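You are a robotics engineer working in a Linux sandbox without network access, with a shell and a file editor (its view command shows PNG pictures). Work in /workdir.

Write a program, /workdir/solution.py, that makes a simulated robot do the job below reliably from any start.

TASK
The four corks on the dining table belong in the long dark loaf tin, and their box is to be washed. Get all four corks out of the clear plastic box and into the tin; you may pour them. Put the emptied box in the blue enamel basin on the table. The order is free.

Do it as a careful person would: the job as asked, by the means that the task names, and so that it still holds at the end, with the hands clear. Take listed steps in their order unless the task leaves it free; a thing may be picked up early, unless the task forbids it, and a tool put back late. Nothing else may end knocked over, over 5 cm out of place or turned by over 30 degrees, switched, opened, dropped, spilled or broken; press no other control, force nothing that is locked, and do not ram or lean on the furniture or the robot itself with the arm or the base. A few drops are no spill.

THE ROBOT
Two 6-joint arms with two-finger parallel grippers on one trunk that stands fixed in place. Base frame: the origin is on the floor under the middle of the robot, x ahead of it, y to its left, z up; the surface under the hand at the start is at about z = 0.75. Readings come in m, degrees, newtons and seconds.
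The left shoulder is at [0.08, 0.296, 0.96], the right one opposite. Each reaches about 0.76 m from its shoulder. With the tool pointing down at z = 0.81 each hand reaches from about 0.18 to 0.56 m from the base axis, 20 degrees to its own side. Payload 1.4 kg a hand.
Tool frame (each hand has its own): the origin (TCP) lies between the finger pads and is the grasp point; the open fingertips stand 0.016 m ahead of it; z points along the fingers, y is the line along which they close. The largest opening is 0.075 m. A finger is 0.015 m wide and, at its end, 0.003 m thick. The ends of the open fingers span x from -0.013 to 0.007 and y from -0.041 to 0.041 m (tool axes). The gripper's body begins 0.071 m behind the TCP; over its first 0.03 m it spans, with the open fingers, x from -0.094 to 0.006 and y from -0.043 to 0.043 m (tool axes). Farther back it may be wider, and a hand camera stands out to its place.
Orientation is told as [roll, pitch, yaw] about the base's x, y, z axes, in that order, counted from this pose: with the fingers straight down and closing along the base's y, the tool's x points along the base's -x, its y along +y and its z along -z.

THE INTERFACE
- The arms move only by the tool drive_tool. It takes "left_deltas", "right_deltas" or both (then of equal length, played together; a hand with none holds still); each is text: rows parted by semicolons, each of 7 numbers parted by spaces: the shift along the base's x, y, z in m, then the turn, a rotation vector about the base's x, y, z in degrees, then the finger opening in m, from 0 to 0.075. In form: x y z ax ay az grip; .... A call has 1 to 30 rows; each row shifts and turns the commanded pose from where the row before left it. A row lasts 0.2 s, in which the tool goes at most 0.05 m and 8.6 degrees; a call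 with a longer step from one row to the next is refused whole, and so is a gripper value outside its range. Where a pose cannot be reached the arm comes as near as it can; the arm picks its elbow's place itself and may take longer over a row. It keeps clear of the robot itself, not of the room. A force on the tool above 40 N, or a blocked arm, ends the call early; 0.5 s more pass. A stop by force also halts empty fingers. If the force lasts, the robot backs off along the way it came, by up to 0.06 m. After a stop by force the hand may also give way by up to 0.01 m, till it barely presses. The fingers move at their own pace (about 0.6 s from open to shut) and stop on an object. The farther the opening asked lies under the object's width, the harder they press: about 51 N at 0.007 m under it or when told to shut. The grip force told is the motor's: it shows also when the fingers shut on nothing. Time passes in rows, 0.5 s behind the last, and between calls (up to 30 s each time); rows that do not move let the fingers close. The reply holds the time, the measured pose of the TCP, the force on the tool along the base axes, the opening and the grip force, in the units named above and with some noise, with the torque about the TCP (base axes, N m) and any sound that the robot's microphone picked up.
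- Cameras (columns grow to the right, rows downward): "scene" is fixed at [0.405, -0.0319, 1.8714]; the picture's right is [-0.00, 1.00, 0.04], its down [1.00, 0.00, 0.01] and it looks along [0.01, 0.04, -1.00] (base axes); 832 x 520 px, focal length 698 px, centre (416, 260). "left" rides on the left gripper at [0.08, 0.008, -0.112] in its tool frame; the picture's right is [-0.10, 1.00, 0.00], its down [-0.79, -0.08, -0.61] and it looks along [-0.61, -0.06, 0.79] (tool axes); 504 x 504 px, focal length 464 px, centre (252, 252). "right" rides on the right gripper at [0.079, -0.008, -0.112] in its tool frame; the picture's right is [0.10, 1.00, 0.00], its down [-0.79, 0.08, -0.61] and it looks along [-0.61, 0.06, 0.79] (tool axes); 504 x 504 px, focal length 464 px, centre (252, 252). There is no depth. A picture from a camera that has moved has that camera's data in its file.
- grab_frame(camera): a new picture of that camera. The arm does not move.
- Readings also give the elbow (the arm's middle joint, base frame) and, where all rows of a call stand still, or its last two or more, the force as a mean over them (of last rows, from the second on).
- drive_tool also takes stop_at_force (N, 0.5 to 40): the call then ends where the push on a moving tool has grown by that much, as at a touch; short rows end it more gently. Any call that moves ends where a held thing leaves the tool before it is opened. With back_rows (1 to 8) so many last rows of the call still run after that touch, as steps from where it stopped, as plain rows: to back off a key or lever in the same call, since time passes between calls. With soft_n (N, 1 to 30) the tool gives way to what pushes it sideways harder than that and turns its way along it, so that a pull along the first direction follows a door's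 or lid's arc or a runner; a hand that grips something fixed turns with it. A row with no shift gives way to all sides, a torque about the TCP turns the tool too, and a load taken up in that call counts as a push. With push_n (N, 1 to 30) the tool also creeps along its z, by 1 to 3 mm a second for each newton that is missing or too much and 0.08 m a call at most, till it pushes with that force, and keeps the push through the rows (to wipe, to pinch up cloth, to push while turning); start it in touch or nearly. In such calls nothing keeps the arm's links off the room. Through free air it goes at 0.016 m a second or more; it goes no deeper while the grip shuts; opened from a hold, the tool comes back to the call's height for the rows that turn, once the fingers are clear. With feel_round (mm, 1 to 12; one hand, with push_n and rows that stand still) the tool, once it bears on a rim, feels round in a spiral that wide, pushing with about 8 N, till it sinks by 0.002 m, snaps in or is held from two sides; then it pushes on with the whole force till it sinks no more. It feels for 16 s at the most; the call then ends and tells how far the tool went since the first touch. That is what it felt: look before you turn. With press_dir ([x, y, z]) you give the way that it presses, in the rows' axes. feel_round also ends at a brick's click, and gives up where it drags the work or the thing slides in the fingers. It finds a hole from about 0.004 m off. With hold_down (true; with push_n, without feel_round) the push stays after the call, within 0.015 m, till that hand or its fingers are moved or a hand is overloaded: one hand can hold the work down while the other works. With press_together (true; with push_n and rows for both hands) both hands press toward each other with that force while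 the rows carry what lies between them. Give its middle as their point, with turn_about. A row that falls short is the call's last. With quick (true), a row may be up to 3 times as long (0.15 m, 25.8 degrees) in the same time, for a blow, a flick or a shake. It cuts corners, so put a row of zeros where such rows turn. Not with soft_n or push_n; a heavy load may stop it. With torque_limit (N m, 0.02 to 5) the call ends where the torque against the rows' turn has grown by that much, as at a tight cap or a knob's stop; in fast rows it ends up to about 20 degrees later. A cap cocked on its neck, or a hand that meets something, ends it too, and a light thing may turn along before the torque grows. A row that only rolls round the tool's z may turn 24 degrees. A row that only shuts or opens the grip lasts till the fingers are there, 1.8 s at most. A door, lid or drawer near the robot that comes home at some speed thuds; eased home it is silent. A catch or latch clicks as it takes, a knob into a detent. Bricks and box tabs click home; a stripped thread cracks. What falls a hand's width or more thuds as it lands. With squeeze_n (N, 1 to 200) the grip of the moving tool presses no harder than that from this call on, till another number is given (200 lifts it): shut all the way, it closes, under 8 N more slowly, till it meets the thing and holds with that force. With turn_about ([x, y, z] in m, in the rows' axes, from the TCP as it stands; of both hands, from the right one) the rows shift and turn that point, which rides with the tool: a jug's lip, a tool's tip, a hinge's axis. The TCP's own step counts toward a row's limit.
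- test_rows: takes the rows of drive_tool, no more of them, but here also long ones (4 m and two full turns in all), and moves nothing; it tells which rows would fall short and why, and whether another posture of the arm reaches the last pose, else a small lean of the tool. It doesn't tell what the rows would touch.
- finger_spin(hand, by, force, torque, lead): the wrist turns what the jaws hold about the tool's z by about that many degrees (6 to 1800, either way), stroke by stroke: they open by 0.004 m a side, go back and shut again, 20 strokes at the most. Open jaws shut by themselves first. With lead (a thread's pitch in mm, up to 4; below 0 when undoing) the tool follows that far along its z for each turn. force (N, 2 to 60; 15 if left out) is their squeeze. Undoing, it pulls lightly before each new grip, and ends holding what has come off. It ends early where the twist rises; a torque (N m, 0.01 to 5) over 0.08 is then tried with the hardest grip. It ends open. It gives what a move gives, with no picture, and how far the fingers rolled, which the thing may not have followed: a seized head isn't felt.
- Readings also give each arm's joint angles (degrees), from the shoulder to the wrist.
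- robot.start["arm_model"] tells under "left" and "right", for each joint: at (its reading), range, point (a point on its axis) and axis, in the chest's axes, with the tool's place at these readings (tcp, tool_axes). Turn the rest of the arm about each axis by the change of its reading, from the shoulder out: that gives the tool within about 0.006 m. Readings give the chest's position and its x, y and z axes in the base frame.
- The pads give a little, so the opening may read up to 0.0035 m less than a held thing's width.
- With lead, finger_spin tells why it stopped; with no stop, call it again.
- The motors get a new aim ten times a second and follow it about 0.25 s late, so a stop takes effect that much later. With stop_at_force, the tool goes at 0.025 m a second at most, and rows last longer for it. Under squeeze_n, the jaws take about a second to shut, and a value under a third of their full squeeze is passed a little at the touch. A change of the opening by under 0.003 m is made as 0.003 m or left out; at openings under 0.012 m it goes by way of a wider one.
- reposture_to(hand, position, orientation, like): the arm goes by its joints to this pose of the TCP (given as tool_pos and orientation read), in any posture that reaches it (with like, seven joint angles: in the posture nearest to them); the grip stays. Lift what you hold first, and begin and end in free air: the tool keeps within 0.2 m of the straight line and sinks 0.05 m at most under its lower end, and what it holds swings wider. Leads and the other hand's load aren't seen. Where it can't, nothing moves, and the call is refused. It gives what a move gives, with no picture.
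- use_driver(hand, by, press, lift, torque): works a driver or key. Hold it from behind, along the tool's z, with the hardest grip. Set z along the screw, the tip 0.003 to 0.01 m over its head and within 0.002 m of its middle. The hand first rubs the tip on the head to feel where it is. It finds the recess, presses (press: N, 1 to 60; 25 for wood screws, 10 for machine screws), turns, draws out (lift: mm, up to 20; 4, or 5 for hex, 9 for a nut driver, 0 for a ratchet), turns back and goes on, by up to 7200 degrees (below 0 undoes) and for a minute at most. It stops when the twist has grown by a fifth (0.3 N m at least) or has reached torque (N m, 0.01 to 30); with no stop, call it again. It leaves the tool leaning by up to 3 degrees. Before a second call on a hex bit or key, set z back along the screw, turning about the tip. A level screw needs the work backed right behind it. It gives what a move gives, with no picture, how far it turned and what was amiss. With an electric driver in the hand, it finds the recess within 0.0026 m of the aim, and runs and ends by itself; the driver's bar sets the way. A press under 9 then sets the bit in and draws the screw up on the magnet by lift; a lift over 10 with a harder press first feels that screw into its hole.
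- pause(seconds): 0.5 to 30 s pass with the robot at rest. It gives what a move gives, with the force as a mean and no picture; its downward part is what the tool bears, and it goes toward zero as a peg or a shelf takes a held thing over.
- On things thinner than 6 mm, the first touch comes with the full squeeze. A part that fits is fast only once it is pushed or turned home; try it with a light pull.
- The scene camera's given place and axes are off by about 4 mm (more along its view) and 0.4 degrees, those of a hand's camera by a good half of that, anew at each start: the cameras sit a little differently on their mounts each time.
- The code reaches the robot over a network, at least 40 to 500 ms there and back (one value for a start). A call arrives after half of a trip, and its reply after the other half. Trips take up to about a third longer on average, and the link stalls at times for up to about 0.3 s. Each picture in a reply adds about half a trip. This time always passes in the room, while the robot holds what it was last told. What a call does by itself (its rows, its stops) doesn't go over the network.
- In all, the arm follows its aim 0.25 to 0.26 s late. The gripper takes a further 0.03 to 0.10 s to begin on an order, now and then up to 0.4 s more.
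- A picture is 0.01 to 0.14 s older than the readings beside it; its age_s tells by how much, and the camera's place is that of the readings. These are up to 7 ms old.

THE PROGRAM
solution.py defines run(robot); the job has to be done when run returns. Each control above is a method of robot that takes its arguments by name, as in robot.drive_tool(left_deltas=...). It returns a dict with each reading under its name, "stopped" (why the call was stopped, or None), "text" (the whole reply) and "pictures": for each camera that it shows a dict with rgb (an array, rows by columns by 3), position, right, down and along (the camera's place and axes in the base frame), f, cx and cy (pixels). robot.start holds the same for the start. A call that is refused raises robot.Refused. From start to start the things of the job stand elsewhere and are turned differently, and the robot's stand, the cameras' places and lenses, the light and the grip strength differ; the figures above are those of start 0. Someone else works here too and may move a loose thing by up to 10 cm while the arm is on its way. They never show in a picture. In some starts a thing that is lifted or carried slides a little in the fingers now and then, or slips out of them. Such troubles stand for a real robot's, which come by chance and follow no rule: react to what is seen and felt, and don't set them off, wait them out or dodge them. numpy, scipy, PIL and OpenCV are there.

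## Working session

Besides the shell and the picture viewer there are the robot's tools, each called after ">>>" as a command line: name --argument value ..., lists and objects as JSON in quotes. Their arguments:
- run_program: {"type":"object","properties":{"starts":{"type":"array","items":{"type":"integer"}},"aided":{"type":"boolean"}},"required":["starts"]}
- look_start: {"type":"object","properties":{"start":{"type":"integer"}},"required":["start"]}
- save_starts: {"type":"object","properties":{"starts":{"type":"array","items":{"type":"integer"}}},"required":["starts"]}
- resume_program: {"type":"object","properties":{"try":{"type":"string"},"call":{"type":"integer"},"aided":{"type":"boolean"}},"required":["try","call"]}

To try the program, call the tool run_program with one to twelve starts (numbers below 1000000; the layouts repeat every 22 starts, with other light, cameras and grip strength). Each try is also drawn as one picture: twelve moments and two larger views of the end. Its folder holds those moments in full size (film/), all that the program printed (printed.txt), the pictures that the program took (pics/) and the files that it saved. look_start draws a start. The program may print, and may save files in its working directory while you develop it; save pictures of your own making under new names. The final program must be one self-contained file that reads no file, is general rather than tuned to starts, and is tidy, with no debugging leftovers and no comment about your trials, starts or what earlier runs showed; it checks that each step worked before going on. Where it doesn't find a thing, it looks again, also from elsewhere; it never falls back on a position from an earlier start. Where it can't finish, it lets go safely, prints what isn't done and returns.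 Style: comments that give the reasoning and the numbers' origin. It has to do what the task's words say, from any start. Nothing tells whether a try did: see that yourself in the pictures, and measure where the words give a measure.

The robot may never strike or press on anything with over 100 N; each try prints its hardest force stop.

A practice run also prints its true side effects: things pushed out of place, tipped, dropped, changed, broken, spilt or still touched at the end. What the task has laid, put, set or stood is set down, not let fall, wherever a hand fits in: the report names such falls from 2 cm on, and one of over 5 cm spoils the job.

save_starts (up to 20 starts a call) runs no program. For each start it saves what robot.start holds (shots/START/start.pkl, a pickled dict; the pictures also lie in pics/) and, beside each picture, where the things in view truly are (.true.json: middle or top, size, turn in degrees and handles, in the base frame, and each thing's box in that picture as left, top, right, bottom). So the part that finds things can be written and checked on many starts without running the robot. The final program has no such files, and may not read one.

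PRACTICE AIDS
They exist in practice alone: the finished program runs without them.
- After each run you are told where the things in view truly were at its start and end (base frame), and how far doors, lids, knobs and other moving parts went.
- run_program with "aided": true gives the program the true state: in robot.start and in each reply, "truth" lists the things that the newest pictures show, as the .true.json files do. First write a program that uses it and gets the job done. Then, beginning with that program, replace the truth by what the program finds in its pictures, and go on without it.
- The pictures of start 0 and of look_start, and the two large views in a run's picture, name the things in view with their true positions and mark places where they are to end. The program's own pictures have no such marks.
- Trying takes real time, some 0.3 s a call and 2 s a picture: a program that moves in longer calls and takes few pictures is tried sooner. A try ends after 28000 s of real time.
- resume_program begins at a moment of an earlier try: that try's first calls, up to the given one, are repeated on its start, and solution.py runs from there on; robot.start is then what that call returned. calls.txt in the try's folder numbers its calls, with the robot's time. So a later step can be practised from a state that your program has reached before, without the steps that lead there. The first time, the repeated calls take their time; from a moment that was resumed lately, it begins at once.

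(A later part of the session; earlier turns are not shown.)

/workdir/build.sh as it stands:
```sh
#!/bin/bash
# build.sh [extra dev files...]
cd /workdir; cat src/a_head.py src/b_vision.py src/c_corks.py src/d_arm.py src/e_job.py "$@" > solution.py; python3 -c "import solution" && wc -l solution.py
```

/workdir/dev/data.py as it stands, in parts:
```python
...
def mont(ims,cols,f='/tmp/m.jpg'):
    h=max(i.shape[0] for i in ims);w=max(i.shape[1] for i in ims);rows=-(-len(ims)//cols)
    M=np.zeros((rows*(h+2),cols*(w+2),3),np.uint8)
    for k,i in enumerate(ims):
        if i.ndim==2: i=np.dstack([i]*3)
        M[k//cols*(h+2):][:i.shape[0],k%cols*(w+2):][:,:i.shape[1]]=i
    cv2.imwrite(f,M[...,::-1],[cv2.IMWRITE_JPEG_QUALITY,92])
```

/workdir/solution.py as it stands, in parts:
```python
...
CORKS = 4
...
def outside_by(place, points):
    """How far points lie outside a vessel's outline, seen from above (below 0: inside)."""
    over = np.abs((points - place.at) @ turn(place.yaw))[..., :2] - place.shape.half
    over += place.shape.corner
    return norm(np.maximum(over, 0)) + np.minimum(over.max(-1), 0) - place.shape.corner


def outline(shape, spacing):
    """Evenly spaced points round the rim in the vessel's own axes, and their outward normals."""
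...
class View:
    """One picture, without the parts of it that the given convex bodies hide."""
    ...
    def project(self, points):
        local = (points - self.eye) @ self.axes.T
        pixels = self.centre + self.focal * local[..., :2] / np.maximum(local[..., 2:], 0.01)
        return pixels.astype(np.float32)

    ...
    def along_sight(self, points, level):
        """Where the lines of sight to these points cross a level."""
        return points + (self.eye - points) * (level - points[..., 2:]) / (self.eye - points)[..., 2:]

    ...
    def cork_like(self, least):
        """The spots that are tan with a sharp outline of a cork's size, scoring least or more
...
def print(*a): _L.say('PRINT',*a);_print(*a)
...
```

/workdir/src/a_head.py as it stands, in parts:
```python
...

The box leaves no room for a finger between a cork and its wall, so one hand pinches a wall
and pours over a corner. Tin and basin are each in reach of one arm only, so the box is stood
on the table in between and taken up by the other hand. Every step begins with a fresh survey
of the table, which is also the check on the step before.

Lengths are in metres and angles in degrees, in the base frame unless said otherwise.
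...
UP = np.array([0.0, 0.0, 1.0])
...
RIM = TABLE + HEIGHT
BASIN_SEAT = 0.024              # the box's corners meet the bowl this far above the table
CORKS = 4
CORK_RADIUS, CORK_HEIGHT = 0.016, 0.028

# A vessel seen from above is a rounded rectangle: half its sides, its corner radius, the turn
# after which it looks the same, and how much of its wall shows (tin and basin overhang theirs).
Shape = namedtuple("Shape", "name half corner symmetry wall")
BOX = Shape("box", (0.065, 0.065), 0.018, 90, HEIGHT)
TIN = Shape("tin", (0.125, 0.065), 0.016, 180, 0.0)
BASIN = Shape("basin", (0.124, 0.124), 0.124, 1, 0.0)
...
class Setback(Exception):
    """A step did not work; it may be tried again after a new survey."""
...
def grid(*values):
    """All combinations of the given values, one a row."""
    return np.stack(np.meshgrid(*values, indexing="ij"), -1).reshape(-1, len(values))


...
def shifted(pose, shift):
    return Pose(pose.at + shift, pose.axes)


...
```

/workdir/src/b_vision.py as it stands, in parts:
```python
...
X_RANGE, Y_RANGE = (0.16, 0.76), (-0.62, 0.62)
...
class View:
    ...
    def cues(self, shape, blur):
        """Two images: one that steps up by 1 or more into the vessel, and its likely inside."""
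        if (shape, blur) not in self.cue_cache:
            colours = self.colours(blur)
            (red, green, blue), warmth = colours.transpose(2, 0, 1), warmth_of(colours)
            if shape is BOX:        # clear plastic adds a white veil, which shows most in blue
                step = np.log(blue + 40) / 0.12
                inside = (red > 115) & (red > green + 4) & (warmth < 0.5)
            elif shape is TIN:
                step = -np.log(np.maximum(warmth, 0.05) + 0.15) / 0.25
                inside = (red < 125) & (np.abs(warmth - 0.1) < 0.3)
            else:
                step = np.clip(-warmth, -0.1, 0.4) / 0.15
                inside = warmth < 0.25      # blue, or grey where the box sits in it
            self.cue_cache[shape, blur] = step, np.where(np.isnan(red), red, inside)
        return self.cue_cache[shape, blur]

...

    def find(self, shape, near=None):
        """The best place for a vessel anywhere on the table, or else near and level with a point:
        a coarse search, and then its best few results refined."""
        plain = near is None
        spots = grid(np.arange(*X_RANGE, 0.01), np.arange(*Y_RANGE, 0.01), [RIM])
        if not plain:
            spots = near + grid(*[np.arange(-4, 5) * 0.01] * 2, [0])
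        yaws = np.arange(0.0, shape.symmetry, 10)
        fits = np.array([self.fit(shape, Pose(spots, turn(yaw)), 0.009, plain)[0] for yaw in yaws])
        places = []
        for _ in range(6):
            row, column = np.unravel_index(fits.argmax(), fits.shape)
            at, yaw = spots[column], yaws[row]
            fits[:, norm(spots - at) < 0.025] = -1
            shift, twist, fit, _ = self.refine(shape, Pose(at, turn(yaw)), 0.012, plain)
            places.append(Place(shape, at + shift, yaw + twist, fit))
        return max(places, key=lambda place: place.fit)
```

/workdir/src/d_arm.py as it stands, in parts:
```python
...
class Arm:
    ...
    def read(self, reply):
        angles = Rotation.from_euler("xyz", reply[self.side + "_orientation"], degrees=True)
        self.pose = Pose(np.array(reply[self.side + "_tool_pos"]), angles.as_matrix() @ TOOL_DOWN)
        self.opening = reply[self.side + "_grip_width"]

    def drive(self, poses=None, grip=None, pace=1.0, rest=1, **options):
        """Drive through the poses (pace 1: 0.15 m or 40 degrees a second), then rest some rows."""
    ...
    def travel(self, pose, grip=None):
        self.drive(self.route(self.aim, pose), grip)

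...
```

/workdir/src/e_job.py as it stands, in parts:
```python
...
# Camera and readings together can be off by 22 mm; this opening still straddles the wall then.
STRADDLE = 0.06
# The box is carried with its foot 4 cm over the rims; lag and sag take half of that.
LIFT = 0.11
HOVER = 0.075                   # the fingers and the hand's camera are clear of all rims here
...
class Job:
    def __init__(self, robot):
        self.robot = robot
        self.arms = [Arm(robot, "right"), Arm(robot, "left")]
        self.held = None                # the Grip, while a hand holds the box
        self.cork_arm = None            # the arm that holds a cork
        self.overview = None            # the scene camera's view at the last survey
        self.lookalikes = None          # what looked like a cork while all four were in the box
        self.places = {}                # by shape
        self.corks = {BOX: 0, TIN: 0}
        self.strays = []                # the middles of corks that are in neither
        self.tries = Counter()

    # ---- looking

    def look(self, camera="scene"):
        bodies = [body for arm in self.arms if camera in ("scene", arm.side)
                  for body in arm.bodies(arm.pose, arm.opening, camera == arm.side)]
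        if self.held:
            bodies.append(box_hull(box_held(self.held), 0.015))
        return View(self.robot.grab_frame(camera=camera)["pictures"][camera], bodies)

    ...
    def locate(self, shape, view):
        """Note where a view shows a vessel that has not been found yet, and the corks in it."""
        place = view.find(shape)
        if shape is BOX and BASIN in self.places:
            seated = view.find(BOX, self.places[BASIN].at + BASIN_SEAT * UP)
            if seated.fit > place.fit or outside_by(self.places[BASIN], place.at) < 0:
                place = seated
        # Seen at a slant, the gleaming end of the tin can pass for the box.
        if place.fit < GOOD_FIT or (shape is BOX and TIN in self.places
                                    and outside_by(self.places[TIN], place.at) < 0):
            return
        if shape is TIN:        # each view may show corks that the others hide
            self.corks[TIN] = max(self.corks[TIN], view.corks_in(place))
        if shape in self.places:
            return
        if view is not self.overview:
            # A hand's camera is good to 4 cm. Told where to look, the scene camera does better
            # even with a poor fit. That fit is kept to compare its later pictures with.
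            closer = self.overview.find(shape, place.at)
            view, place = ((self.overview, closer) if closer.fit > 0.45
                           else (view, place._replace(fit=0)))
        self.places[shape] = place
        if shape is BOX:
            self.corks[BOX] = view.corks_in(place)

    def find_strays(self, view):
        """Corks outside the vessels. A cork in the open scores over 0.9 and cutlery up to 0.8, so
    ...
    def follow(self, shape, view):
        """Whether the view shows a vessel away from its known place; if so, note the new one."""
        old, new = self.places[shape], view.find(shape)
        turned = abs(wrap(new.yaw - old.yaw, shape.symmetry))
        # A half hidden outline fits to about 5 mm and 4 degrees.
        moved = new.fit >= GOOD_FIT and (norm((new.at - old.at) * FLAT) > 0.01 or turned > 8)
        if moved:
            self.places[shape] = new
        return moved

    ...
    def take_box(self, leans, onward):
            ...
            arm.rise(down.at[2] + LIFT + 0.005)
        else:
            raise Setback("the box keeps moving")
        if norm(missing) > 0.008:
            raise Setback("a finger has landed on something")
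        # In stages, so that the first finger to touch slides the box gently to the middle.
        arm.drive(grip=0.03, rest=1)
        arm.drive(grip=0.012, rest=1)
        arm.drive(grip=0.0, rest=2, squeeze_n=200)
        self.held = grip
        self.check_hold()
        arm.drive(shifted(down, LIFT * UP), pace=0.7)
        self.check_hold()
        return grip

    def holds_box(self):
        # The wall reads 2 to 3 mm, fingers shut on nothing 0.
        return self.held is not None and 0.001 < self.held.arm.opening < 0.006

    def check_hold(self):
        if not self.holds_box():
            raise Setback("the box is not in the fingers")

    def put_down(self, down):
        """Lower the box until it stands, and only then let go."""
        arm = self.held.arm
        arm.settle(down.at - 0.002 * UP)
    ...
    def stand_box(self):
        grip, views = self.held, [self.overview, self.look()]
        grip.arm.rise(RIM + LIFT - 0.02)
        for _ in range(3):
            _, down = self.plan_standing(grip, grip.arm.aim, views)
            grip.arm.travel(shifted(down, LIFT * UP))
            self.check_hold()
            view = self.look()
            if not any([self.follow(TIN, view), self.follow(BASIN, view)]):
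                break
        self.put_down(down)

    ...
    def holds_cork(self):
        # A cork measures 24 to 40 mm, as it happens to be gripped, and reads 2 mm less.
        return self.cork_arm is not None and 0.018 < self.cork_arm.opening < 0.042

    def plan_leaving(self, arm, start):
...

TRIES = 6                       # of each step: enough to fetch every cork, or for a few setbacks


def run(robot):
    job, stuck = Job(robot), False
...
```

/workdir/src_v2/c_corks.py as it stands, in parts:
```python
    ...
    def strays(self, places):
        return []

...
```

```bash
cd /workdir && cp -r src src_v3 && python3 - <<'EOF'
import re
def sub(path, old, new, count=1):
    s = open(path).read()
    assert s.count(old) >= 1, (path, old)
    assert count != 1 or s.count(old) == 1, (path, old, s.count(old))
    open(path, "w").write(s.replace(old, new))

sub("src/a_head.py", '''The box leaves no room for a finger between a cork and its wall, so one hand pinches a wall
and pours over a corner. Tin and basin are each in reach of one arm only, so the box is stood
on the table in between and taken up by the other hand. Every step begins with a fresh survey
of the table, which is also the check on the step before.
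''', '''The box is too wide for the jaws, so one hand pinches a wall and tips the box over the tin.
Tin and basin are each in reach of one arm only, so the box is then stood on the table in
between and taken up by the other hand. Every step begins with a fresh survey of the table,
which is also the check on the step before; a cork that has bounced out is fetched singly.
''')
sub("src/a_head.py", '''CORK_RADIUS, CORK_HEIGHT = 0.016, 0.028
''', '''CORK_RADIUS, CORK_HEIGHT = 0.016, 0.028
SHOVE = 0.12                    # someone may move a thing by 10 cm; the rest is for error
TRIES = 6                       # of each step: enough to fetch every cork, or for a few setbacks
''')
sub("src/e_job.py", '''TRIES = 6                       # of each step: enough to fetch every cork, or for a few setbacks


''', '')
sub("src/b_vision.py", '''            elif shape is TIN:
                step = -np.log(np.maximum(warmth, 0.05) + 0.15) / 0.25
                inside = (red < 125) & (np.abs(warmth - 0.1) < 0.3)
''', '''            elif shape is TIN:      # dark grey, but not as black as the robot's stand
                step = -np.log(np.maximum(warmth, 0.05) + 0.15) / 0.25
                inside = (red > 35) & (red < 125) & (np.abs(warmth - 0.1) < 0.3)
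''')
sub("src/b_vision.py", '''    def find(self, shape, near=None):
        """The best place for a vessel anywhere on the table, or else near and level with a point:
        a coarse search, and then its best few results refined."""
        plain = near is None
        spots = grid(np.arange(*X_RANGE, 0.01), np.arange(*Y_RANGE, 0.01), [RIM])
        if not plain:
            spots = near + grid(*[np.arange(-4, 5) * 0.01] * 2, [0])
''', '''    def find(self, shape, near=None, reach=0.04, plain=True):
        """The best place for a vessel anywhere on the table, or else within reach of a point and
        level with it: a coarse search, and then its best few results refined."""
        if near is None:
            spots = grid(np.arange(*X_RANGE, 0.01), np.arange(*Y_RANGE, 0.01), [RIM])
        else:
            steps = np.arange(-reach, reach + 0.001, 0.01)
            spots = near + grid(steps, steps, [0])
''')
sub("src/e_job.py", "view.find(BOX, self.places[BASIN].at + BASIN_SEAT * UP)", "view.find(BOX, self.places[BASIN].at + BASIN_SEAT * UP, plain=False)")
sub("src/e_job.py", "closer = self.overview.find(shape, place.at)", "closer = self.overview.find(shape, place.at, plain=False)")
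sub("src/e_job.py", '''        old, new = self.places[shape], view.find(shape)
''', '''        old = self.places[shape]
        new = view.find(shape, old.at, SHOVE)
''')
sub("src/e_job.py", '''        arm.drive(grip=0.0, rest=2, squeeze_n=200)
        self.held = grip
        self.check_hold()
        arm.drive(shifted(down, LIFT * UP), pace=0.7)
        self.check_hold()
        return grip

    def holds_box(self):
        # The wall reads 2 to 3 mm, fingers shut on nothing 0.
        return self.held is not None and 0.001 < self.held.arm.opening < 0.006

    def check_hold(self):
        if not self.holds_box():
            raise Setback("the box is not in the fingers")
''', '''        arm.drive(grip=0.0, rest=2, squeeze_n=200)
        if not WALL[0] < arm.opening < WALL[1]:
            raise Setback("the fingers have not shut on the box's wall")
        self.held = grip
        arm.drive(shifted(down, LIFT * UP), pace=0.7)
        self.check_hold()
        return grip

    def holds_box(self):
        """Whether the box is still in the fingers, even if it hangs askew in a slack grip."""
        return self.held is not None and self.held.arm.opening > WALL[0]

    def check_hold(self, firm=True):
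        if not self.holds_box():
            raise Setback("the box has slipped out of the fingers")
        if firm and self.held.arm.opening > WALL[1]:
            raise Setback("the box has come loose in the fingers")
''')
sub("src/e_job.py", '''            grip.arm.travel(shifted(down, LIFT * UP))
            self.check_hold()
            view = self.look()
''', '''            grip.arm.travel(shifted(down, LIFT * UP))
            self.check_hold(firm=False)
            view = self.look()
''')
sub("src/e_job.py", '''STRADDLE = 0.06
''', '''STRADDLE = 0.06
WALL = (0.001, 0.006)           # the pinched wall reads 2 to 3 mm, fingers shut on nothing 0
''')
sub("src/e_job.py", '''        # A cork measures 24 to 40 mm, as it happens to be gripped, and reads 2 mm less.
        return self.cork_arm is not None and 0.018 < self.cork_arm.opening < 0.042
''', '''        # A cork measures 24 to 42 mm, as it happens to be gripped; a slack grip reads 5 mm more.
        return self.cork_arm is not None and 0.018 < self.cork_arm.opening < 0.048
''')
EOF
./build.sh dev/wrap.py; cat dev/wrap.py; ls dev runs | head -120; cat dev/ev.py
```

```text
1035 solution.py

# ======== development wrapper
import pickle as _pk, traceback as _tb
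_run=run
class _Log:
    def __init__(s,r): s.r=r;s.start=r.start;s.Refused=r.Refused;s.LOG=[];s.TR=[];s.last=r.start;s.f=open('log.txt','w')
    def tag(s):
        n=[f.name for f in _tb.extract_stack() if f.name not in('tag','call','run','_run','<module>','drive','look','<lambda>')]
        n=n[len(n)-n[::-1].index('devrun'):] if 'devrun' in n else n[-3:]
        return '/'.join(n)
    def say(s,*a): s.f.write(' '.join(str(x) for x in a)+'\n');s.f.flush()
    def __getattr__(s,name):
        def call(**k):
            o=getattr(s.r,name)(**k);tag=s.tag();o['tag']=tag
            tr=' '.join('%s(%.0f,%.0f,%.0f|%d,%d)'%(t['name'].split()[-1][:2],*(np.array(t['centre'])*1000),t.get('yaw',0),t.get('tilt',0)) for t in o.get('truth',[]) if t['name'] in('cork','food box','loaf tin','enamel basin'))
            if name=='grab_frame':
                o['read']={a:b for a,b in s.last.items() if a!='pictures'};s.LOG.append(o);s.say('      pic',len(s.LOG)-1,k['camera'],tag)
            else:
                s.last=o;side='left' if 'left_deltas' in k else 'right';s.TR.append((tag,side,None,None,o))
                ex=[l for l in o['text'].split('\n') if not l.startswith(('left_','right_','chest','time','left j','right j'))]
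                s.say('%5.1f'%o['time'],side[0],tag,(np.array(o[side+'_tool_pos'])*1000).round().astype(int),'F',o[side+'_contact_force'],'w',o[side+'_grip_width'],o['stopped'] or '',ex or '','\n        T',tr)
            return o
        return call
def _spy(cls,name):
    f=getattr(cls,name)
    def call(*a,**k):
        r=f(*a,**k)
        def fmt(x):
            if isinstance(x,Place): return '%s(%.0f,%.0f,%.0f|%.0f fit %.2f)'%(x.shape.name,*(x.at*1000),x.yaw,x.fit)
            if isinstance(x,Grip): return 'grip(%s yaw %.0f side %d lean %d)'%(x.arm.side,wrap(x.yaw),x.side,x.lean)
            if isinstance(x,np.ndarray): return str((x*1000).round().astype(int))
            if isinstance(x,(tuple,list)): return ' '.join(fmt(y) for y in x)
            return '%.2f'%x if isinstance(x,(float,np.floating)) else str(x)
        _L.say('      =',name,fmt(r));return r
    setattr(cls,name,call)
for _c,_n in((View,'find'),(View,'corks_in'),(Job,'find_strays'),(Job,'choose_grip'),(Arm,'settle')): _spy(_c,_n)
_print=print
def print(*a): _L.say('PRINT',*a);_print(*a)
_tip=Job.tip
def _tiplog(self,grip,path):
    _L.LOG.append(dict(pictures={},tag='plan',tin=tuple(self.places[TIN][1:]),path=tuple(path),grip=(grip.arm.side,*grip[1:])));return _tip(self,grip,path)
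Job.tip=_tiplog
def devrun(r): _run(r)
def run(robot):
    global _L
    _L=_Log(robot)
    try: devrun(_L)
    finally: _pk.dump(_L.LOG,open('log.pkl','wb'));_pk.dump(_L.TR,open('tr.pkl','wb'))
dev:
an.py
an2.py
base.py
c1.py
c10.py
c2.py
c3.py
c4.py
c5.py
c6.py
c7.py
c8.py
c9.py
data.py
ev.py
fin.py
flight.py
mont.py
pour.py
proto.py
quiet.py
scan.py
scan2.py
t.py
t10.py
t11.py
t12.py
t13.py
t14.py
t15.py
t16.py
t17.py
t18.py
t2.py
t3.py
t4.py
t5.py
t6.py
t7.py
t8.py
t9.py
v1.py
v2.py
v3.py
v4.py
v5.py
v6.py
vis0.py
wrap.py
x1.py
x2.py
x3.py

runs:
003_start0
004_start0
005_start8
006_start2
007_start8
008_start0
008_start1
008_start10
008_start11
008_start12
008_start2
008_start3
008_start4
008_start5
008_start6
008_start7
008_start9
009_start101
009_start102
009_start103
009_start104
009_start105
009_start106
009_start107
009_start108
009_start109
009_start118
009_start1200
009_start1301
010_start102
010_start106
010_start107
010_start109
010_start11
010_start12
011_start108
012_start108
013_start108
014_start200
014_start201
014_start202
014_start203
014_start204
014_start205
014_start206
014_start207
014_start208
014_start209
014_start210
014_start211
015_start205
015_start210
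016_start200
016_start205
016_start208
016_start211
017_start123457
017_start250003
017_start314159
017_start3571
017_start402871
017_start48213
017_start555559
017_start618034
017_start707107
# events (shoves, slips) and aim errors in logged aided runs
import pickle,sys,glob,re
sys.path[:0]=['dev','.']
from solution import *
np.set_printoptions(precision=1,suppress=True,linewidth=200)
A=[];B=[]
def P(o,n):
    t=[t for t in o.get('truth',[]) if t['name']==n];return t[0] if t else None
for d in sorted(glob.glob(sys.argv[1])):
    try: TR=pickle.load(open(d+'/tr.pkl','rb'));L=pickle.load(open(d+'/log.pkl','rb'))
    except Exception: continue
    last={};rel=None
    for tag,side,_,_,o in TR:
        w=o[side+'_grip_width']
        for n in('food box','loaf tin','enamel basin'):
            t=P(o,n)
            if t is None: continue
            c=np.array(t['centre'])
            if n in last and norm(c-last[n][0])>0.012 and not(n=='food box' and (w<0.04 and last[n][1]<0.04) and 'take_box/travel' not in tag and 'park' not in tag): print(d[5:],'MOVED',n,o['time'],tag,(c-last[n][0])*1000)
            last[n]=(c,w)
        t=P(o,'food box')
        if t and 0.001<w<0.006:
            r=norm(np.array(t['centre'])-o[side+'_tool_pos'])
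            if rel is not None and abs(r-rel)>0.022: print(d[5:],'SLIDE?',o['time'],tag,round(rel*1000),round(r*1000))
            rel=r if rel is None else rel
        else:
            if rel is not None and w<0.001: print(d[5:],'LOST',o['time'],tag)
            rel=None
    txt=open(d+'/log.txt').read();sl=[np.array(m[0].split(),float).tolist()+[float(m[1]),float(m[2])] for m in re.findall(r'= slippage \[(.*?)\] (\S+) (\S+)',txt)]
    pl=[o for o in L if o['tag']=='plan']
    sl=sl or [[0]*5]
    if not pl: continue
    pl=pl[0];tips=[o for tag,side,_,_,o in TR if tag.endswith('/tip')]
    if len(tips)<4 or len([o for o in L if o['tag']=='plan'])>1: continue
    k=[i for i,o in enumerate(tips)][-3];o=tips[k];side,yaw,sd,lean=pl['grip'];g=Grip(None,yaw,sd,lean)
    hand=Pose(pl['path'][0][-1],pl['path'][1][-1]);ax=hand.axes@leaning(0,lean).T;cen=hand.at-ax@pinch_point(g)-0.035*ax[:,2]
    if not P(o,'food box') or not P(o,'loaf tin'): continue
    e=(np.array(P(o,'food box')['centre'])-cen-(np.array(P(o,'loaf tin')['centre'])-pl['tin'][0])*FLAT)*1000
    f=ax[:,2]*FLAT;f/=norm(f);l=np.cross(UP,f);s=np.array(sl[0][:3])
    A.append([e@f,e@l,e[2],s@f,s@l,sl[0][3],P(o,'food box')['tilt']])
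    ov=[o for tag,side,_,_,o in TR if tag.endswith('box_to_basin/travel')]
    if ov and P(ov[-1],'food box') and P(ov[-1],'enamel basin'): B.append([*((np.array(P(ov[-1],'food box')['centre'])-P(ov[-1],'enamel basin')['centre'])*1000)[:2],*sl[-1][:2],*sl[-1][3:]])
A=np.array(A);B=np.array(B)
if len(sys.argv)>2: print(np.c_[A[:,:5],A[:,5]*100,A[:,6]]);print(np.c_[B[:,:4],B[:,4:]*100])
if len(A):
  print('pour n',len(A),'mean',A[:,:3].mean(0),'rms',np.sqrt((A[:,:3]**2).mean(0)),'tilt',A[:,6].min(),A[:,6].max())
  for g in(0.5,1): print(' gain',g,np.sqrt(((A[:,:2]-g*A[:,3:5])**2).mean(0)),abs(A[:,:2]-g*A[:,3:5]).max(0))
  print('basin',np.sqrt((B[:,:2]**2).mean(0)),'corr',np.sqrt(((B[:,:2]-B[:,2:4])**2).mean(0)))
```

```bash
cd /workdir && cat dev/t7.py dev/data.py; ls shots | wc -l
```

```text
import pickle,sys,time
sys.path[:0]=['dev','.']
from solution import *
from data import frames
class Rb: start=pickle.load(open('shots/3/start.pkl','rb'))
for d,tag,pic,tr,rd in frames(tags=['survey']):
    j=Job(Rb)
    for a in j.arms: a.aim=a.pose=a.rest
    j.overview=v=View(pic,[]);t0=time.time()
    for sh in(BASIN,TIN,BOX): j.locate(sh,v)
    t1=time.time();g=j.choose_grip(POUR_LEANS,lambda *s: plan_pour(*s,j.places[TIN])[0]);t2=time.time()
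    up=shifted(hand_for(g,Pose(j.places[BOX].at,turn(g.yaw))),LIFT*UP);c,path=plan_pour(g,up,j.places[TIN]);c2,dn=j.plan_standing(g,part(path,0),[v]);g.arm.pose=dn
    g2=j.choose_grip(CARRY_LEANS,lambda *s: j.plan_seating(*s)[0])
    print(d[9:].ljust(5),'%.1f %.1f'%(t1-t0,t2-t1),j.corks[BOX],j.corks[TIN],g.arm.side,round(wrap(g.yaw)),g.side,'cost %.1f'%c,'room %.0f'%g.arm.room(path,floor=RIM+.012).min(),'stand %.1f'%c2,((box_held(g).at-j.places[BOX].at)*1000).round()[:2],g2.arm.side,round(wrap(g2.yaw)),g2.side,g2.lean)
import pickle,glob,numpy as np,cv2,os
def frames(cam='scene',tags=None,runs='runs/00[89]_start*'):
    for d in sorted(glob.glob(runs)):
        if not os.path.exists(d+'/log.pkl'): continue
        for o in pickle.load(open(d+'/log.pkl','rb')):
            if cam in o['pictures'] and (tags is None or o['tag'] in tags): yield d[5:],o['tag'],o['pictures'][cam],o.get('truth'),o['read']
def proj(pic,P):
    d=np.asarray(P,float)-pic['position'];z=d@pic['along']
    return np.stack([pic['cx']+pic['f']*(d@pic['right'])/z,pic['cy']+pic['f']*(d@pic['down'])/z],-1)
def rect(pic,z,x0,x1,y0,y1,res):
    X,Y=np.meshgrid(np.arange(x1,x0,-res),np.arange(y1,y0,-res),indexing='ij')
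    uv=proj(pic,np.stack([X,Y,0*X+z],-1)).astype(np.float32)
    return cv2.remap(np.asarray(pic['rgb']),uv[...,0],uv[...,1],cv2.INTER_CUBIC)
def mont(ims,cols,f='/tmp/m.jpg'):
    h=max(i.shape[0] for i in ims);w=max(i.shape[1] for i in ims);rows=-(-len(ims)//cols)
    M=np.zeros((rows*(h+2),cols*(w+2),3),np.uint8)
    for k,i in enumerate(ims):
        if i.ndim==2: i=np.dstack([i]*3)
        M[k//cols*(h+2):][:i.shape[0],k%cols*(w+2):][:,:i.shape[1]]=i
    cv2.imwrite(f,M[...,::-1],[cv2.IMWRITE_JPEG_QUALITY,92])
40
```

>>> run_program --starts '[3571,999331]' --aided true

```text
start 3571: the program ran to its end; ended at 272 s after 126 calls; force stops 0; side effects: none; picture: runs/020_start3571/film.png
truly, at the start (base frame, m): cork middle [0.55, 0.06, 0.768], turned 90.0 degrees; loaf tin middle [0.46, -0.287, 0.785], turned 177.0 degrees; cork middle [0.55, 0.12, 0.768], turned 90.0 degrees; cork middle [0.49, 0.06, 0.768], turned 90.0 degrees; cork middle [0.49, 0.12, 0.768], turned 90.0 degrees; food box middle [0.52, 0.09, 0.785], turned 90.0 degrees; enamel basin middle [0.54, 0.35, 0.786], turned 90.0 degrees
truly, at the end (base frame, m): cork middle [0.444, -0.26, 0.768], turned 129.0 degrees; loaf tin middle [0.46, -0.287, 0.785], turned 177.0 degrees; cork middle [0.437, -0.313, 0.768], turned 76.0 degrees; cork middle [0.481, -0.306, 0.768], turned -165.0 degrees; cork middle [0.526, -0.31, 0.768], turned -50.0 degrees; food box middle [0.536, 0.354, 0.809], turned 88.0 degrees; enamel basin middle [0.54, 0.35, 0.786], turned 90.0 degrees; napkin middle [0.46, -0.5, 0.752], its own corners [[0.536, -0.577, 0.751], [0.537, -0.57, 0.752], [0.531, -0.572, 0.753], [0.53, -0.573, 0.754]], 26% lying open
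Setback: the fingers have missed the cork.
Setback: the fingers have missed the cork.
Setback: the fingers have missed the cork.
Setback: the fingers have missed the cork.
Setback: the fingers have missed the cork.
Setback: the fingers have missed the cork.
Not done: only 3 of the 4 corks are seen in the tin.

start 999331: the program ran to its end; ended at 111 s after 47 calls; force stops 0; side effects: none; picture: runs/020_start999331/film.png
truly, at the start (base frame, m): cork middle [0.5, 0.01, 0.768], turned 90.0 degrees; loaf tin middle [0.432, -0.296, 0.785], turned 91.0 degrees; cork middle [0.5, 0.07, 0.768], turned 90.0 degrees; cork middle [0.44, 0.01, 0.768], turned 90.0 degrees; cork middle [0.44, 0.07, 0.768], turned 90.0 degrees; food box middle [0.47, 0.04, 0.785], turned 90.0 degrees; enamel basin middle [0.49, 0.3, 0.786], turned 90.0 degrees
truly, at the end (base frame, m): cork middle [0.403, -0.26, 0.768], turned -23.0 degrees; loaf tin middle [0.432, -0.296, 0.785], turned 91.0 degrees; cork middle [0.463, -0.205, 0.768], turned 91.0 degrees; cork middle [0.418, -0.204, 0.768], turned 178.0 degrees; cork middle [0.437, -0.23, 0.768], turned -42.0 degrees; food box middle [0.49, 0.305, 0.809], turned 87.0 degrees; enamel basin middle [0.49, 0.3, 0.786], turned 90.0 degrees; napkin middle [0.41, -0.55, 0.752], its own corners [[0.486, -0.627, 0.751], [0.487, -0.62, 0.752], [0.482, -0.622, 0.753], [0.48, -0.623, 0.754]], 26% lying open; fork middle [0.55, -0.53, 0.752], turned 90.0 degrees
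Done: the corks are in the tin and the box is in the basin.
```

```bash
cd /workdir && grep -v "^        T" runs/020_start3571/log.txt | grep -n "=\|pic\|PRINT" | sed -n 1,60p | cut -c1-170
```

```text
3:      pic 0 scene survey
4:      = find basin(543,353,820|0 fit 0.91)
5:      = find tin(468,-288,820|-2 fit 0.99)
6:      = corks_in 0
7:      = find box(524,89,820|0 fit 1.00)
8:      = find box(500,326,844|32 fit 0.50)
9:      = corks_in 4
10:      = choose_grip grip(right yaw 90 side -1 lean 60)
14:      pic 1 scene pour/take_box/has_moved
15:      = find box(524,90,820|0 fit 0.95)
17:      = settle [-1  0  1]
18:      pic 2 scene pour/take_box/has_moved
19:      = find box(524,90,820|0 fit 0.92)
25:      pic 3 scene pour/has_moved
26:      = find tin(469,-290,820|-1 fit 0.83)
28:      pic 5 scene pour/_tiplog/tip/has_moved
29:      = find tin(470,-287,820|-2 fit 0.64)
34:      pic 6 scene pour/stand_box
36:      pic 7 scene pour/stand_box
37:      = find tin(468,-288,820|-2 fit 0.98)
38:      = find basin(543,353,820|0 fit 0.91)
41:      = settle [-3 -2 -7]
45:      pic 8 scene survey
46:      = find basin(543,353,820|0 fit 0.91)
47:      = find tin(469,-288,820|-2 fit 0.99)
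48:      = corks_in 4
49:      = find box(454,38,820|-2 fit 1.00)
50:      = find box(500,326,844|30 fit 0.51)
51:      = corks_in 0
52:      = find_strays [ 462 -231  834]
53:      = choose_grip grip(left yaw -2 side 1 lean 50)
56:      pic 9 scene box_to_basin/take_box/has_moved
57:      = find box(456,38,820|-0 fit 0.93)
59:      = settle [ 0  1 -1]
60:      pic 10 scene box_to_basin/take_box/has_moved
61:      = find box(454,39,820|-0 fit 0.91)
67:      pic 11 scene box_to_basin/has_moved
68:      = find basin(542,354,820|0 fit 0.70)
71:      = settle [ 1 -1 -3]
75:      pic 12 scene survey
76:      = find basin(543,353,820|0 fit 0.91)
77:      = find tin(469,-288,820|-2 fit 0.99)
78:      = corks_in 4
79:      = find box(715,-480,820|74 fit 0.48)
80:      = find box(538,356,844|-2 fit 0.98)
81:      = corks_in 0
82:      = find_strays [ 461 -231  834]
85:      = settle [0 1 2]
86:      pic 13 right fetch_cork
89:      = settle [1 1 3]
90:      pic 14 right fetch_cork
93:      = settle [0 0 0]
95:PRINT Setback: the fingers have missed the cork.
99:      pic 15 scene survey
100:      = find basin(543,353,820|0 fit 0.91)
101:      = find tin(469,-288,820|-2 fit 0.99)
102:      = corks_in 4
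103:      = find box(715,-480,820|74 fit 0.48)
104:      = find box(538,356,844|-2 fit 0.98)
105:      = corks_in 0
```

View /workdir/runs/020_start3571/film.png

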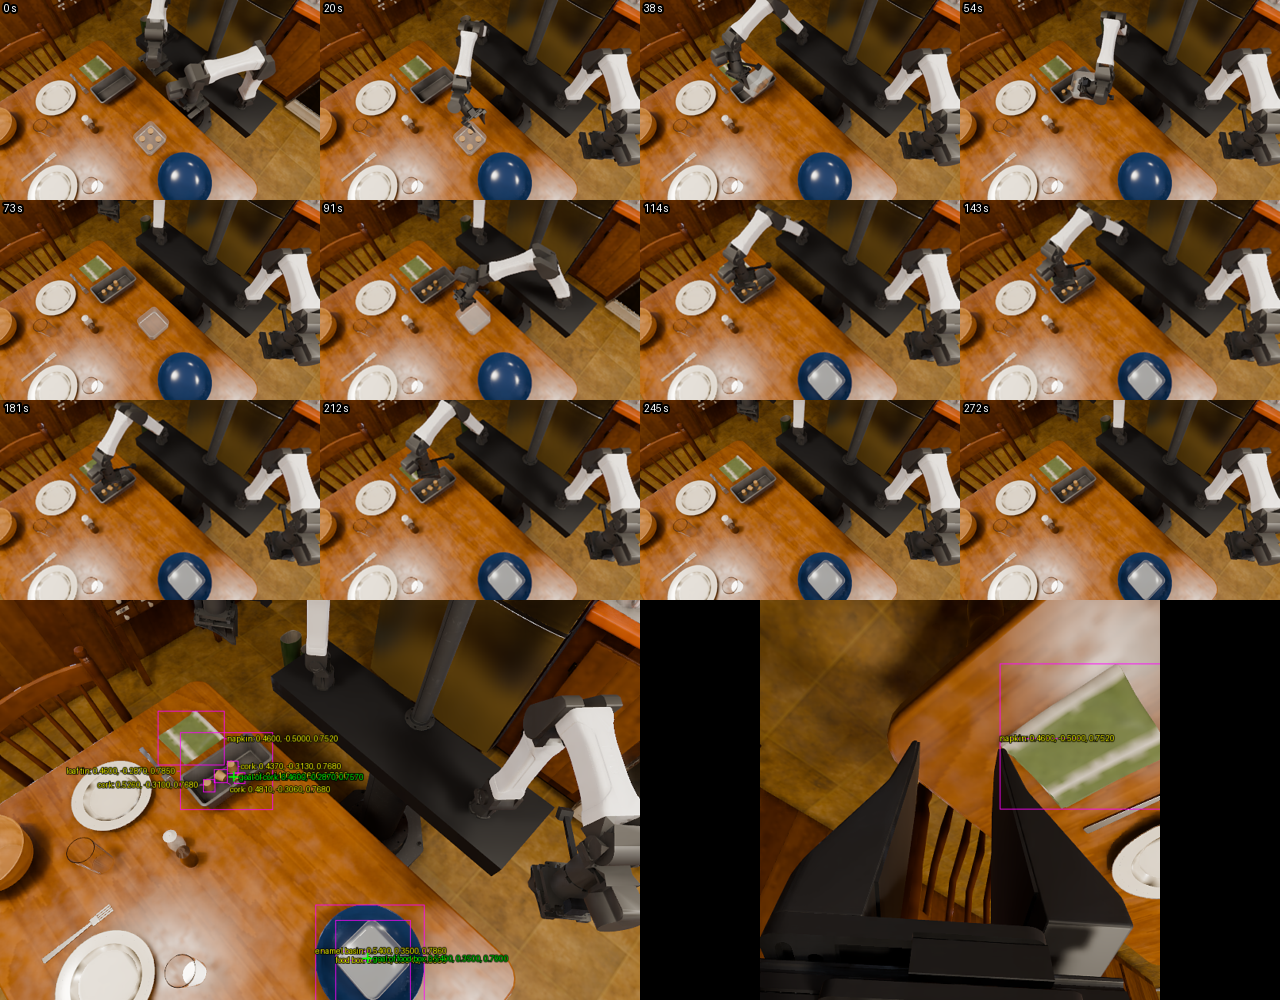

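```bash
cd /workdir && cat > dev/t19.py <<'EOF'
import pickle,sys
sys.path[:0]=['dev','.']
from solution import *
from data import *
L=pickle.load(open('runs/020_start3571/log.pkl','rb'))
pic=L[12]['pictures']['scene'];v=View(pic,[])
tin=v.find(TIN)
sp=v.cork_like(0.6);print(sp, [ (outside_by(tin,v.along_sight(s,RIM+CORK_HEIGHT/2))) for s in sp])
for th in (0.7,0.8,0.85,0.9,0.95): print(th,len(v.cork_like(th)))
im=np.array(pic['rgb']).copy();c=v.project(tin.at).astype(int)
crop=cv2.resize(im[c[1]-90:c[1]+90,c[0]-70:c[0]+70],None,fx=3,fy=3,interpolation=cv2.INTER_CUBIC)
for s in sp:
    p=(v.project(s)-(c-[70,90])+.5)*3;cv2.circle(crop,(int(p[0]),int(p[1])),3,(255,0,255),-1)
mont([crop,np.array(L[13]['pictures']['right']['rgb'])],2)
EOF
python3 dev/t19.py; grep -l "834\]" runs/*/log.txt; grep -h "truly\|cork" runs/016_start*/printed.txt | head
```

```text
runs/012_start108/log.txt
runs/014_start209/log.txt
runs/017_start707107/log.txt
runs/020_start3571/log.txt
Done: the corks are in the tin and the box is in the basin.
Not done: 3 of the 4 corks are seen in the tin; the box is not seen in the basin.
Done: the corks are in the tin and the box is in the basin.
Done: the corks are in the tin and the box is in the basin.Traceback (most recent call last):
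  File "/workdir/dev/t19.py", line 7, in <module>
    tin=v.find(TIN)
  File "/workdir/solution.py", line 1021, in call
    _L.say('      =',name,fmt(r));return r
    ^^
NameError: name '_L' is not defined. Did you mean: '_c'?
```

View /tmp/m.jpg

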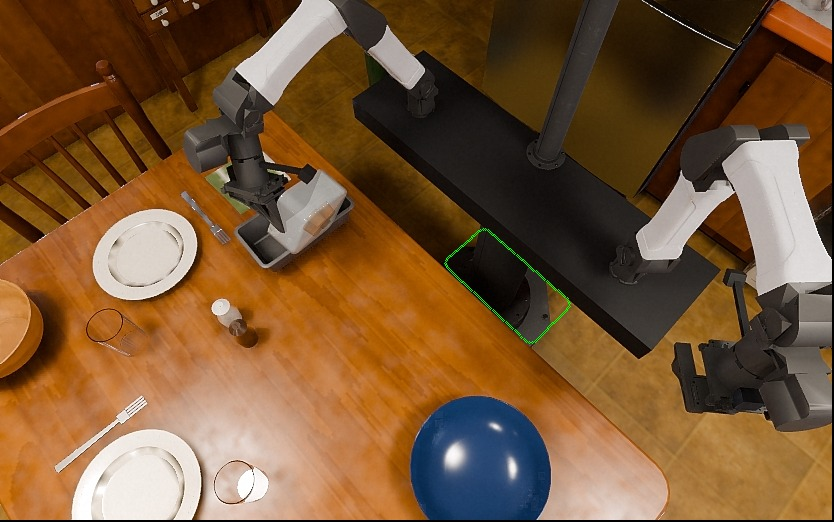

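```bash
cd /workdir && ./build.sh && python3 dev/t19.py; grep -h "find_strays" runs/*/log.txt | sort | uniq -c | sort -rn | head -20
```

```text
987 solution.py
[[ 0.48890909 -0.31642424  0.764     ]
 [ 0.531      -0.323       0.764     ]
 [ 0.4435     -0.31516667  0.764     ]
 [ 0.44575    -0.27175     0.764     ]
 [ 0.447      -0.3045      0.764     ]
 [ 0.536      -0.3         0.764     ]] [np.float64(-0.04897281609464195), np.float64(-0.05372122974193741), np.float64(-0.04927861736997009), np.float64(-0.00874496910502464), np.float64(-0.03922434332550417), np.float64(-0.03213441993946911)]
0.7 6
0.8 5
0.85 5
0.9 5
0.95 4
     26       = find_strays 
      7       = find_strays [ 461 -231  834]
      2       = find_strays [354  22 764]
      2       = find_strays [ 465 -455  764]
      1       = find_strays [ 462 -231  834]
```

View /tmp/m.jpg

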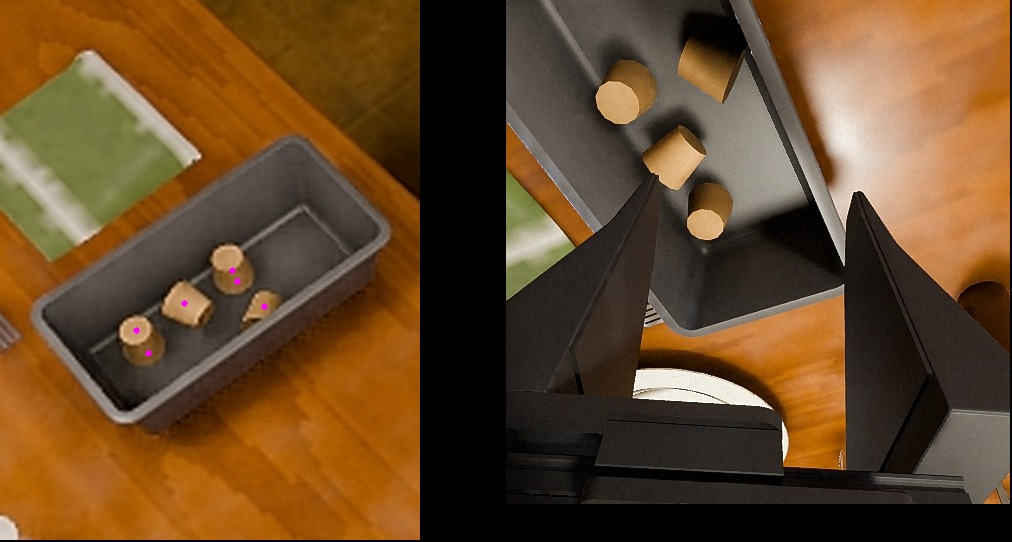

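```bash
cd /workdir && python3 - <<'EOF'
def sub(path, old, new):
    s = open(path).read()
    assert s.count(old) == 1, (path, old, s.count(old))
    open(path, "w").write(s.replace(old, new))
sub("src/e_job.py", '''        strays = []
        for spot in view.cork_like(0.7 if self.corks[TIN] < CORKS else 0.85):
            on_rim = view.along_sight(spot, RIM + CORK_HEIGHT / 2)
            gap = min(outside_by(place, spot) for place in self.places.values())
            if abs(outside_by(self.places[TIN], on_rim) + 0.003) < 0.008:
                strays.append(on_rim)
''', '''        strays, some_missing = [], self.corks[TIN] < CORKS
        for spot in view.cork_like(0.7 if some_missing else 0.85):
            on_rim = view.along_sight(spot, RIM + CORK_HEIGHT / 2)
            gap = min(outside_by(place, spot) for place in self.places.values())
            # The tin's rim is 6 mm wide. A cork on the floor that the wall half hides shows at
            # least 8 mm inside the outline.
            if some_missing and abs(outside_by(self.places[TIN], on_rim) + 0.002) < 0.005:
                strays.append(on_rim)
''')
EOF
./build.sh
cat > dev/t20.py <<'EOF'
# regression of the survey on all logged survey pictures and saved starts
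import pickle,sys,glob,os
sys.path[:0]=['dev','.']
from solution import *
class Rb: start=pickle.load(open('shots/3/start.pkl','rb'))
n=0;bad=0;minfit={}
for d in sorted(glob.glob(sys.argv[1])):
    if not os.path.exists(d+'/log.pkl'): continue
    L=[o for o in pickle.load(open(d+'/log.pkl','rb')) if 'scene' in o['pictures'] and o['tag'].endswith('survey')]
    j=Job(Rb)
    for k,o in enumerate(L[:4]):
        j.overview=v=View(o['pictures']['scene'],[]);j.places={};j.corks={BOX:0,TIN:0};j.strays=[]
        for sh in(BASIN,TIN,BOX): j.locate(sh,v)
        n+=1
        if len(j.places)<3: print(d,k,'missing');continue
        if j.lookalikes is None:
            sp=v.cork_like(.4);j.lookalikes=sp[outside_by(j.places[BOX],sp)>0]
        if not j.corks[BOX]: j.strays=j.find_strays(v)
        for s,p in j.places.items(): minfit[s.name]=min(minfit.get(s.name,1),p.fit)
        if (j.corks[BOX],j.corks[TIN]) not in((4,0),(0,4)) or j.strays: print(d,k,j.corks[BOX],j.corks[TIN],j.strays)
print(n,minfit)
EOF
time python3 dev/t20.py 'runs/0[12]*_start*'
```

```text
989 solution.py
runs/010_start106 1 0 1 [array([ 0.62721212, -0.23157576,  0.764     ]), array([ 0.45066667, -0.36666667,  0.764     ]), array([ 0.55888235, -0.18111765,  0.764     ])]
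runs/010_start106 2 0 1 [array([ 0.62716129, -0.23135484,  0.764     ]), array([ 0.45066667, -0.36666667,  0.764     ]), array([ 0.55836364, -0.18090909,  0.764     ])]
runs/012_start108 1 3 0 []
runs/014_start209 1 3 0 []
runs/014_start209 2 3 0 []
runs/014_start209 3 3 0 []
runs/014_start210 1 0 3 []
runs/014_start210 2 0 3 []
runs/016_start200 1 0 3 [array([ 0.30130769, -0.04869231,  0.764     ])]
runs/016_start200 2 0 3 [array([ 0.30130769, -0.04869231,  0.764     ])]
runs/016_start205 1 0 3 [array([ 0.46510345, -0.45537931,  0.764     ])]
runs/016_start205 2 0 3 [array([ 0.46510345, -0.45537931,  0.764     ])]
runs/016_start211 1 0 3 [array([0.35431579, 0.02168421, 0.764     ])]
runs/016_start211 2 0 3 [array([0.35431579, 0.02168421, 0.764     ])]
runs/017_start314159 1 0 5 []
runs/017_start314159 2 0 5 []
runs/017_start3571 1 2 0 []
runs/017_start3571 2 2 0 []
runs/017_start3571 3 2 0 []
runs/017_start48213 1 0 3 []
runs/019_start999331 1 2 0 []
runs/019_start999331 2 2 0 []
runs/019_start999331 3 3 0 []
124 {'basin': np.float64(0.9144363260625901), 'tin': np.float64(0.8708802461624146), 'box': np.float64(0.7757849097251892)}
real	3m15.811s
user	3m14.957s
sys	0m5.356s
```

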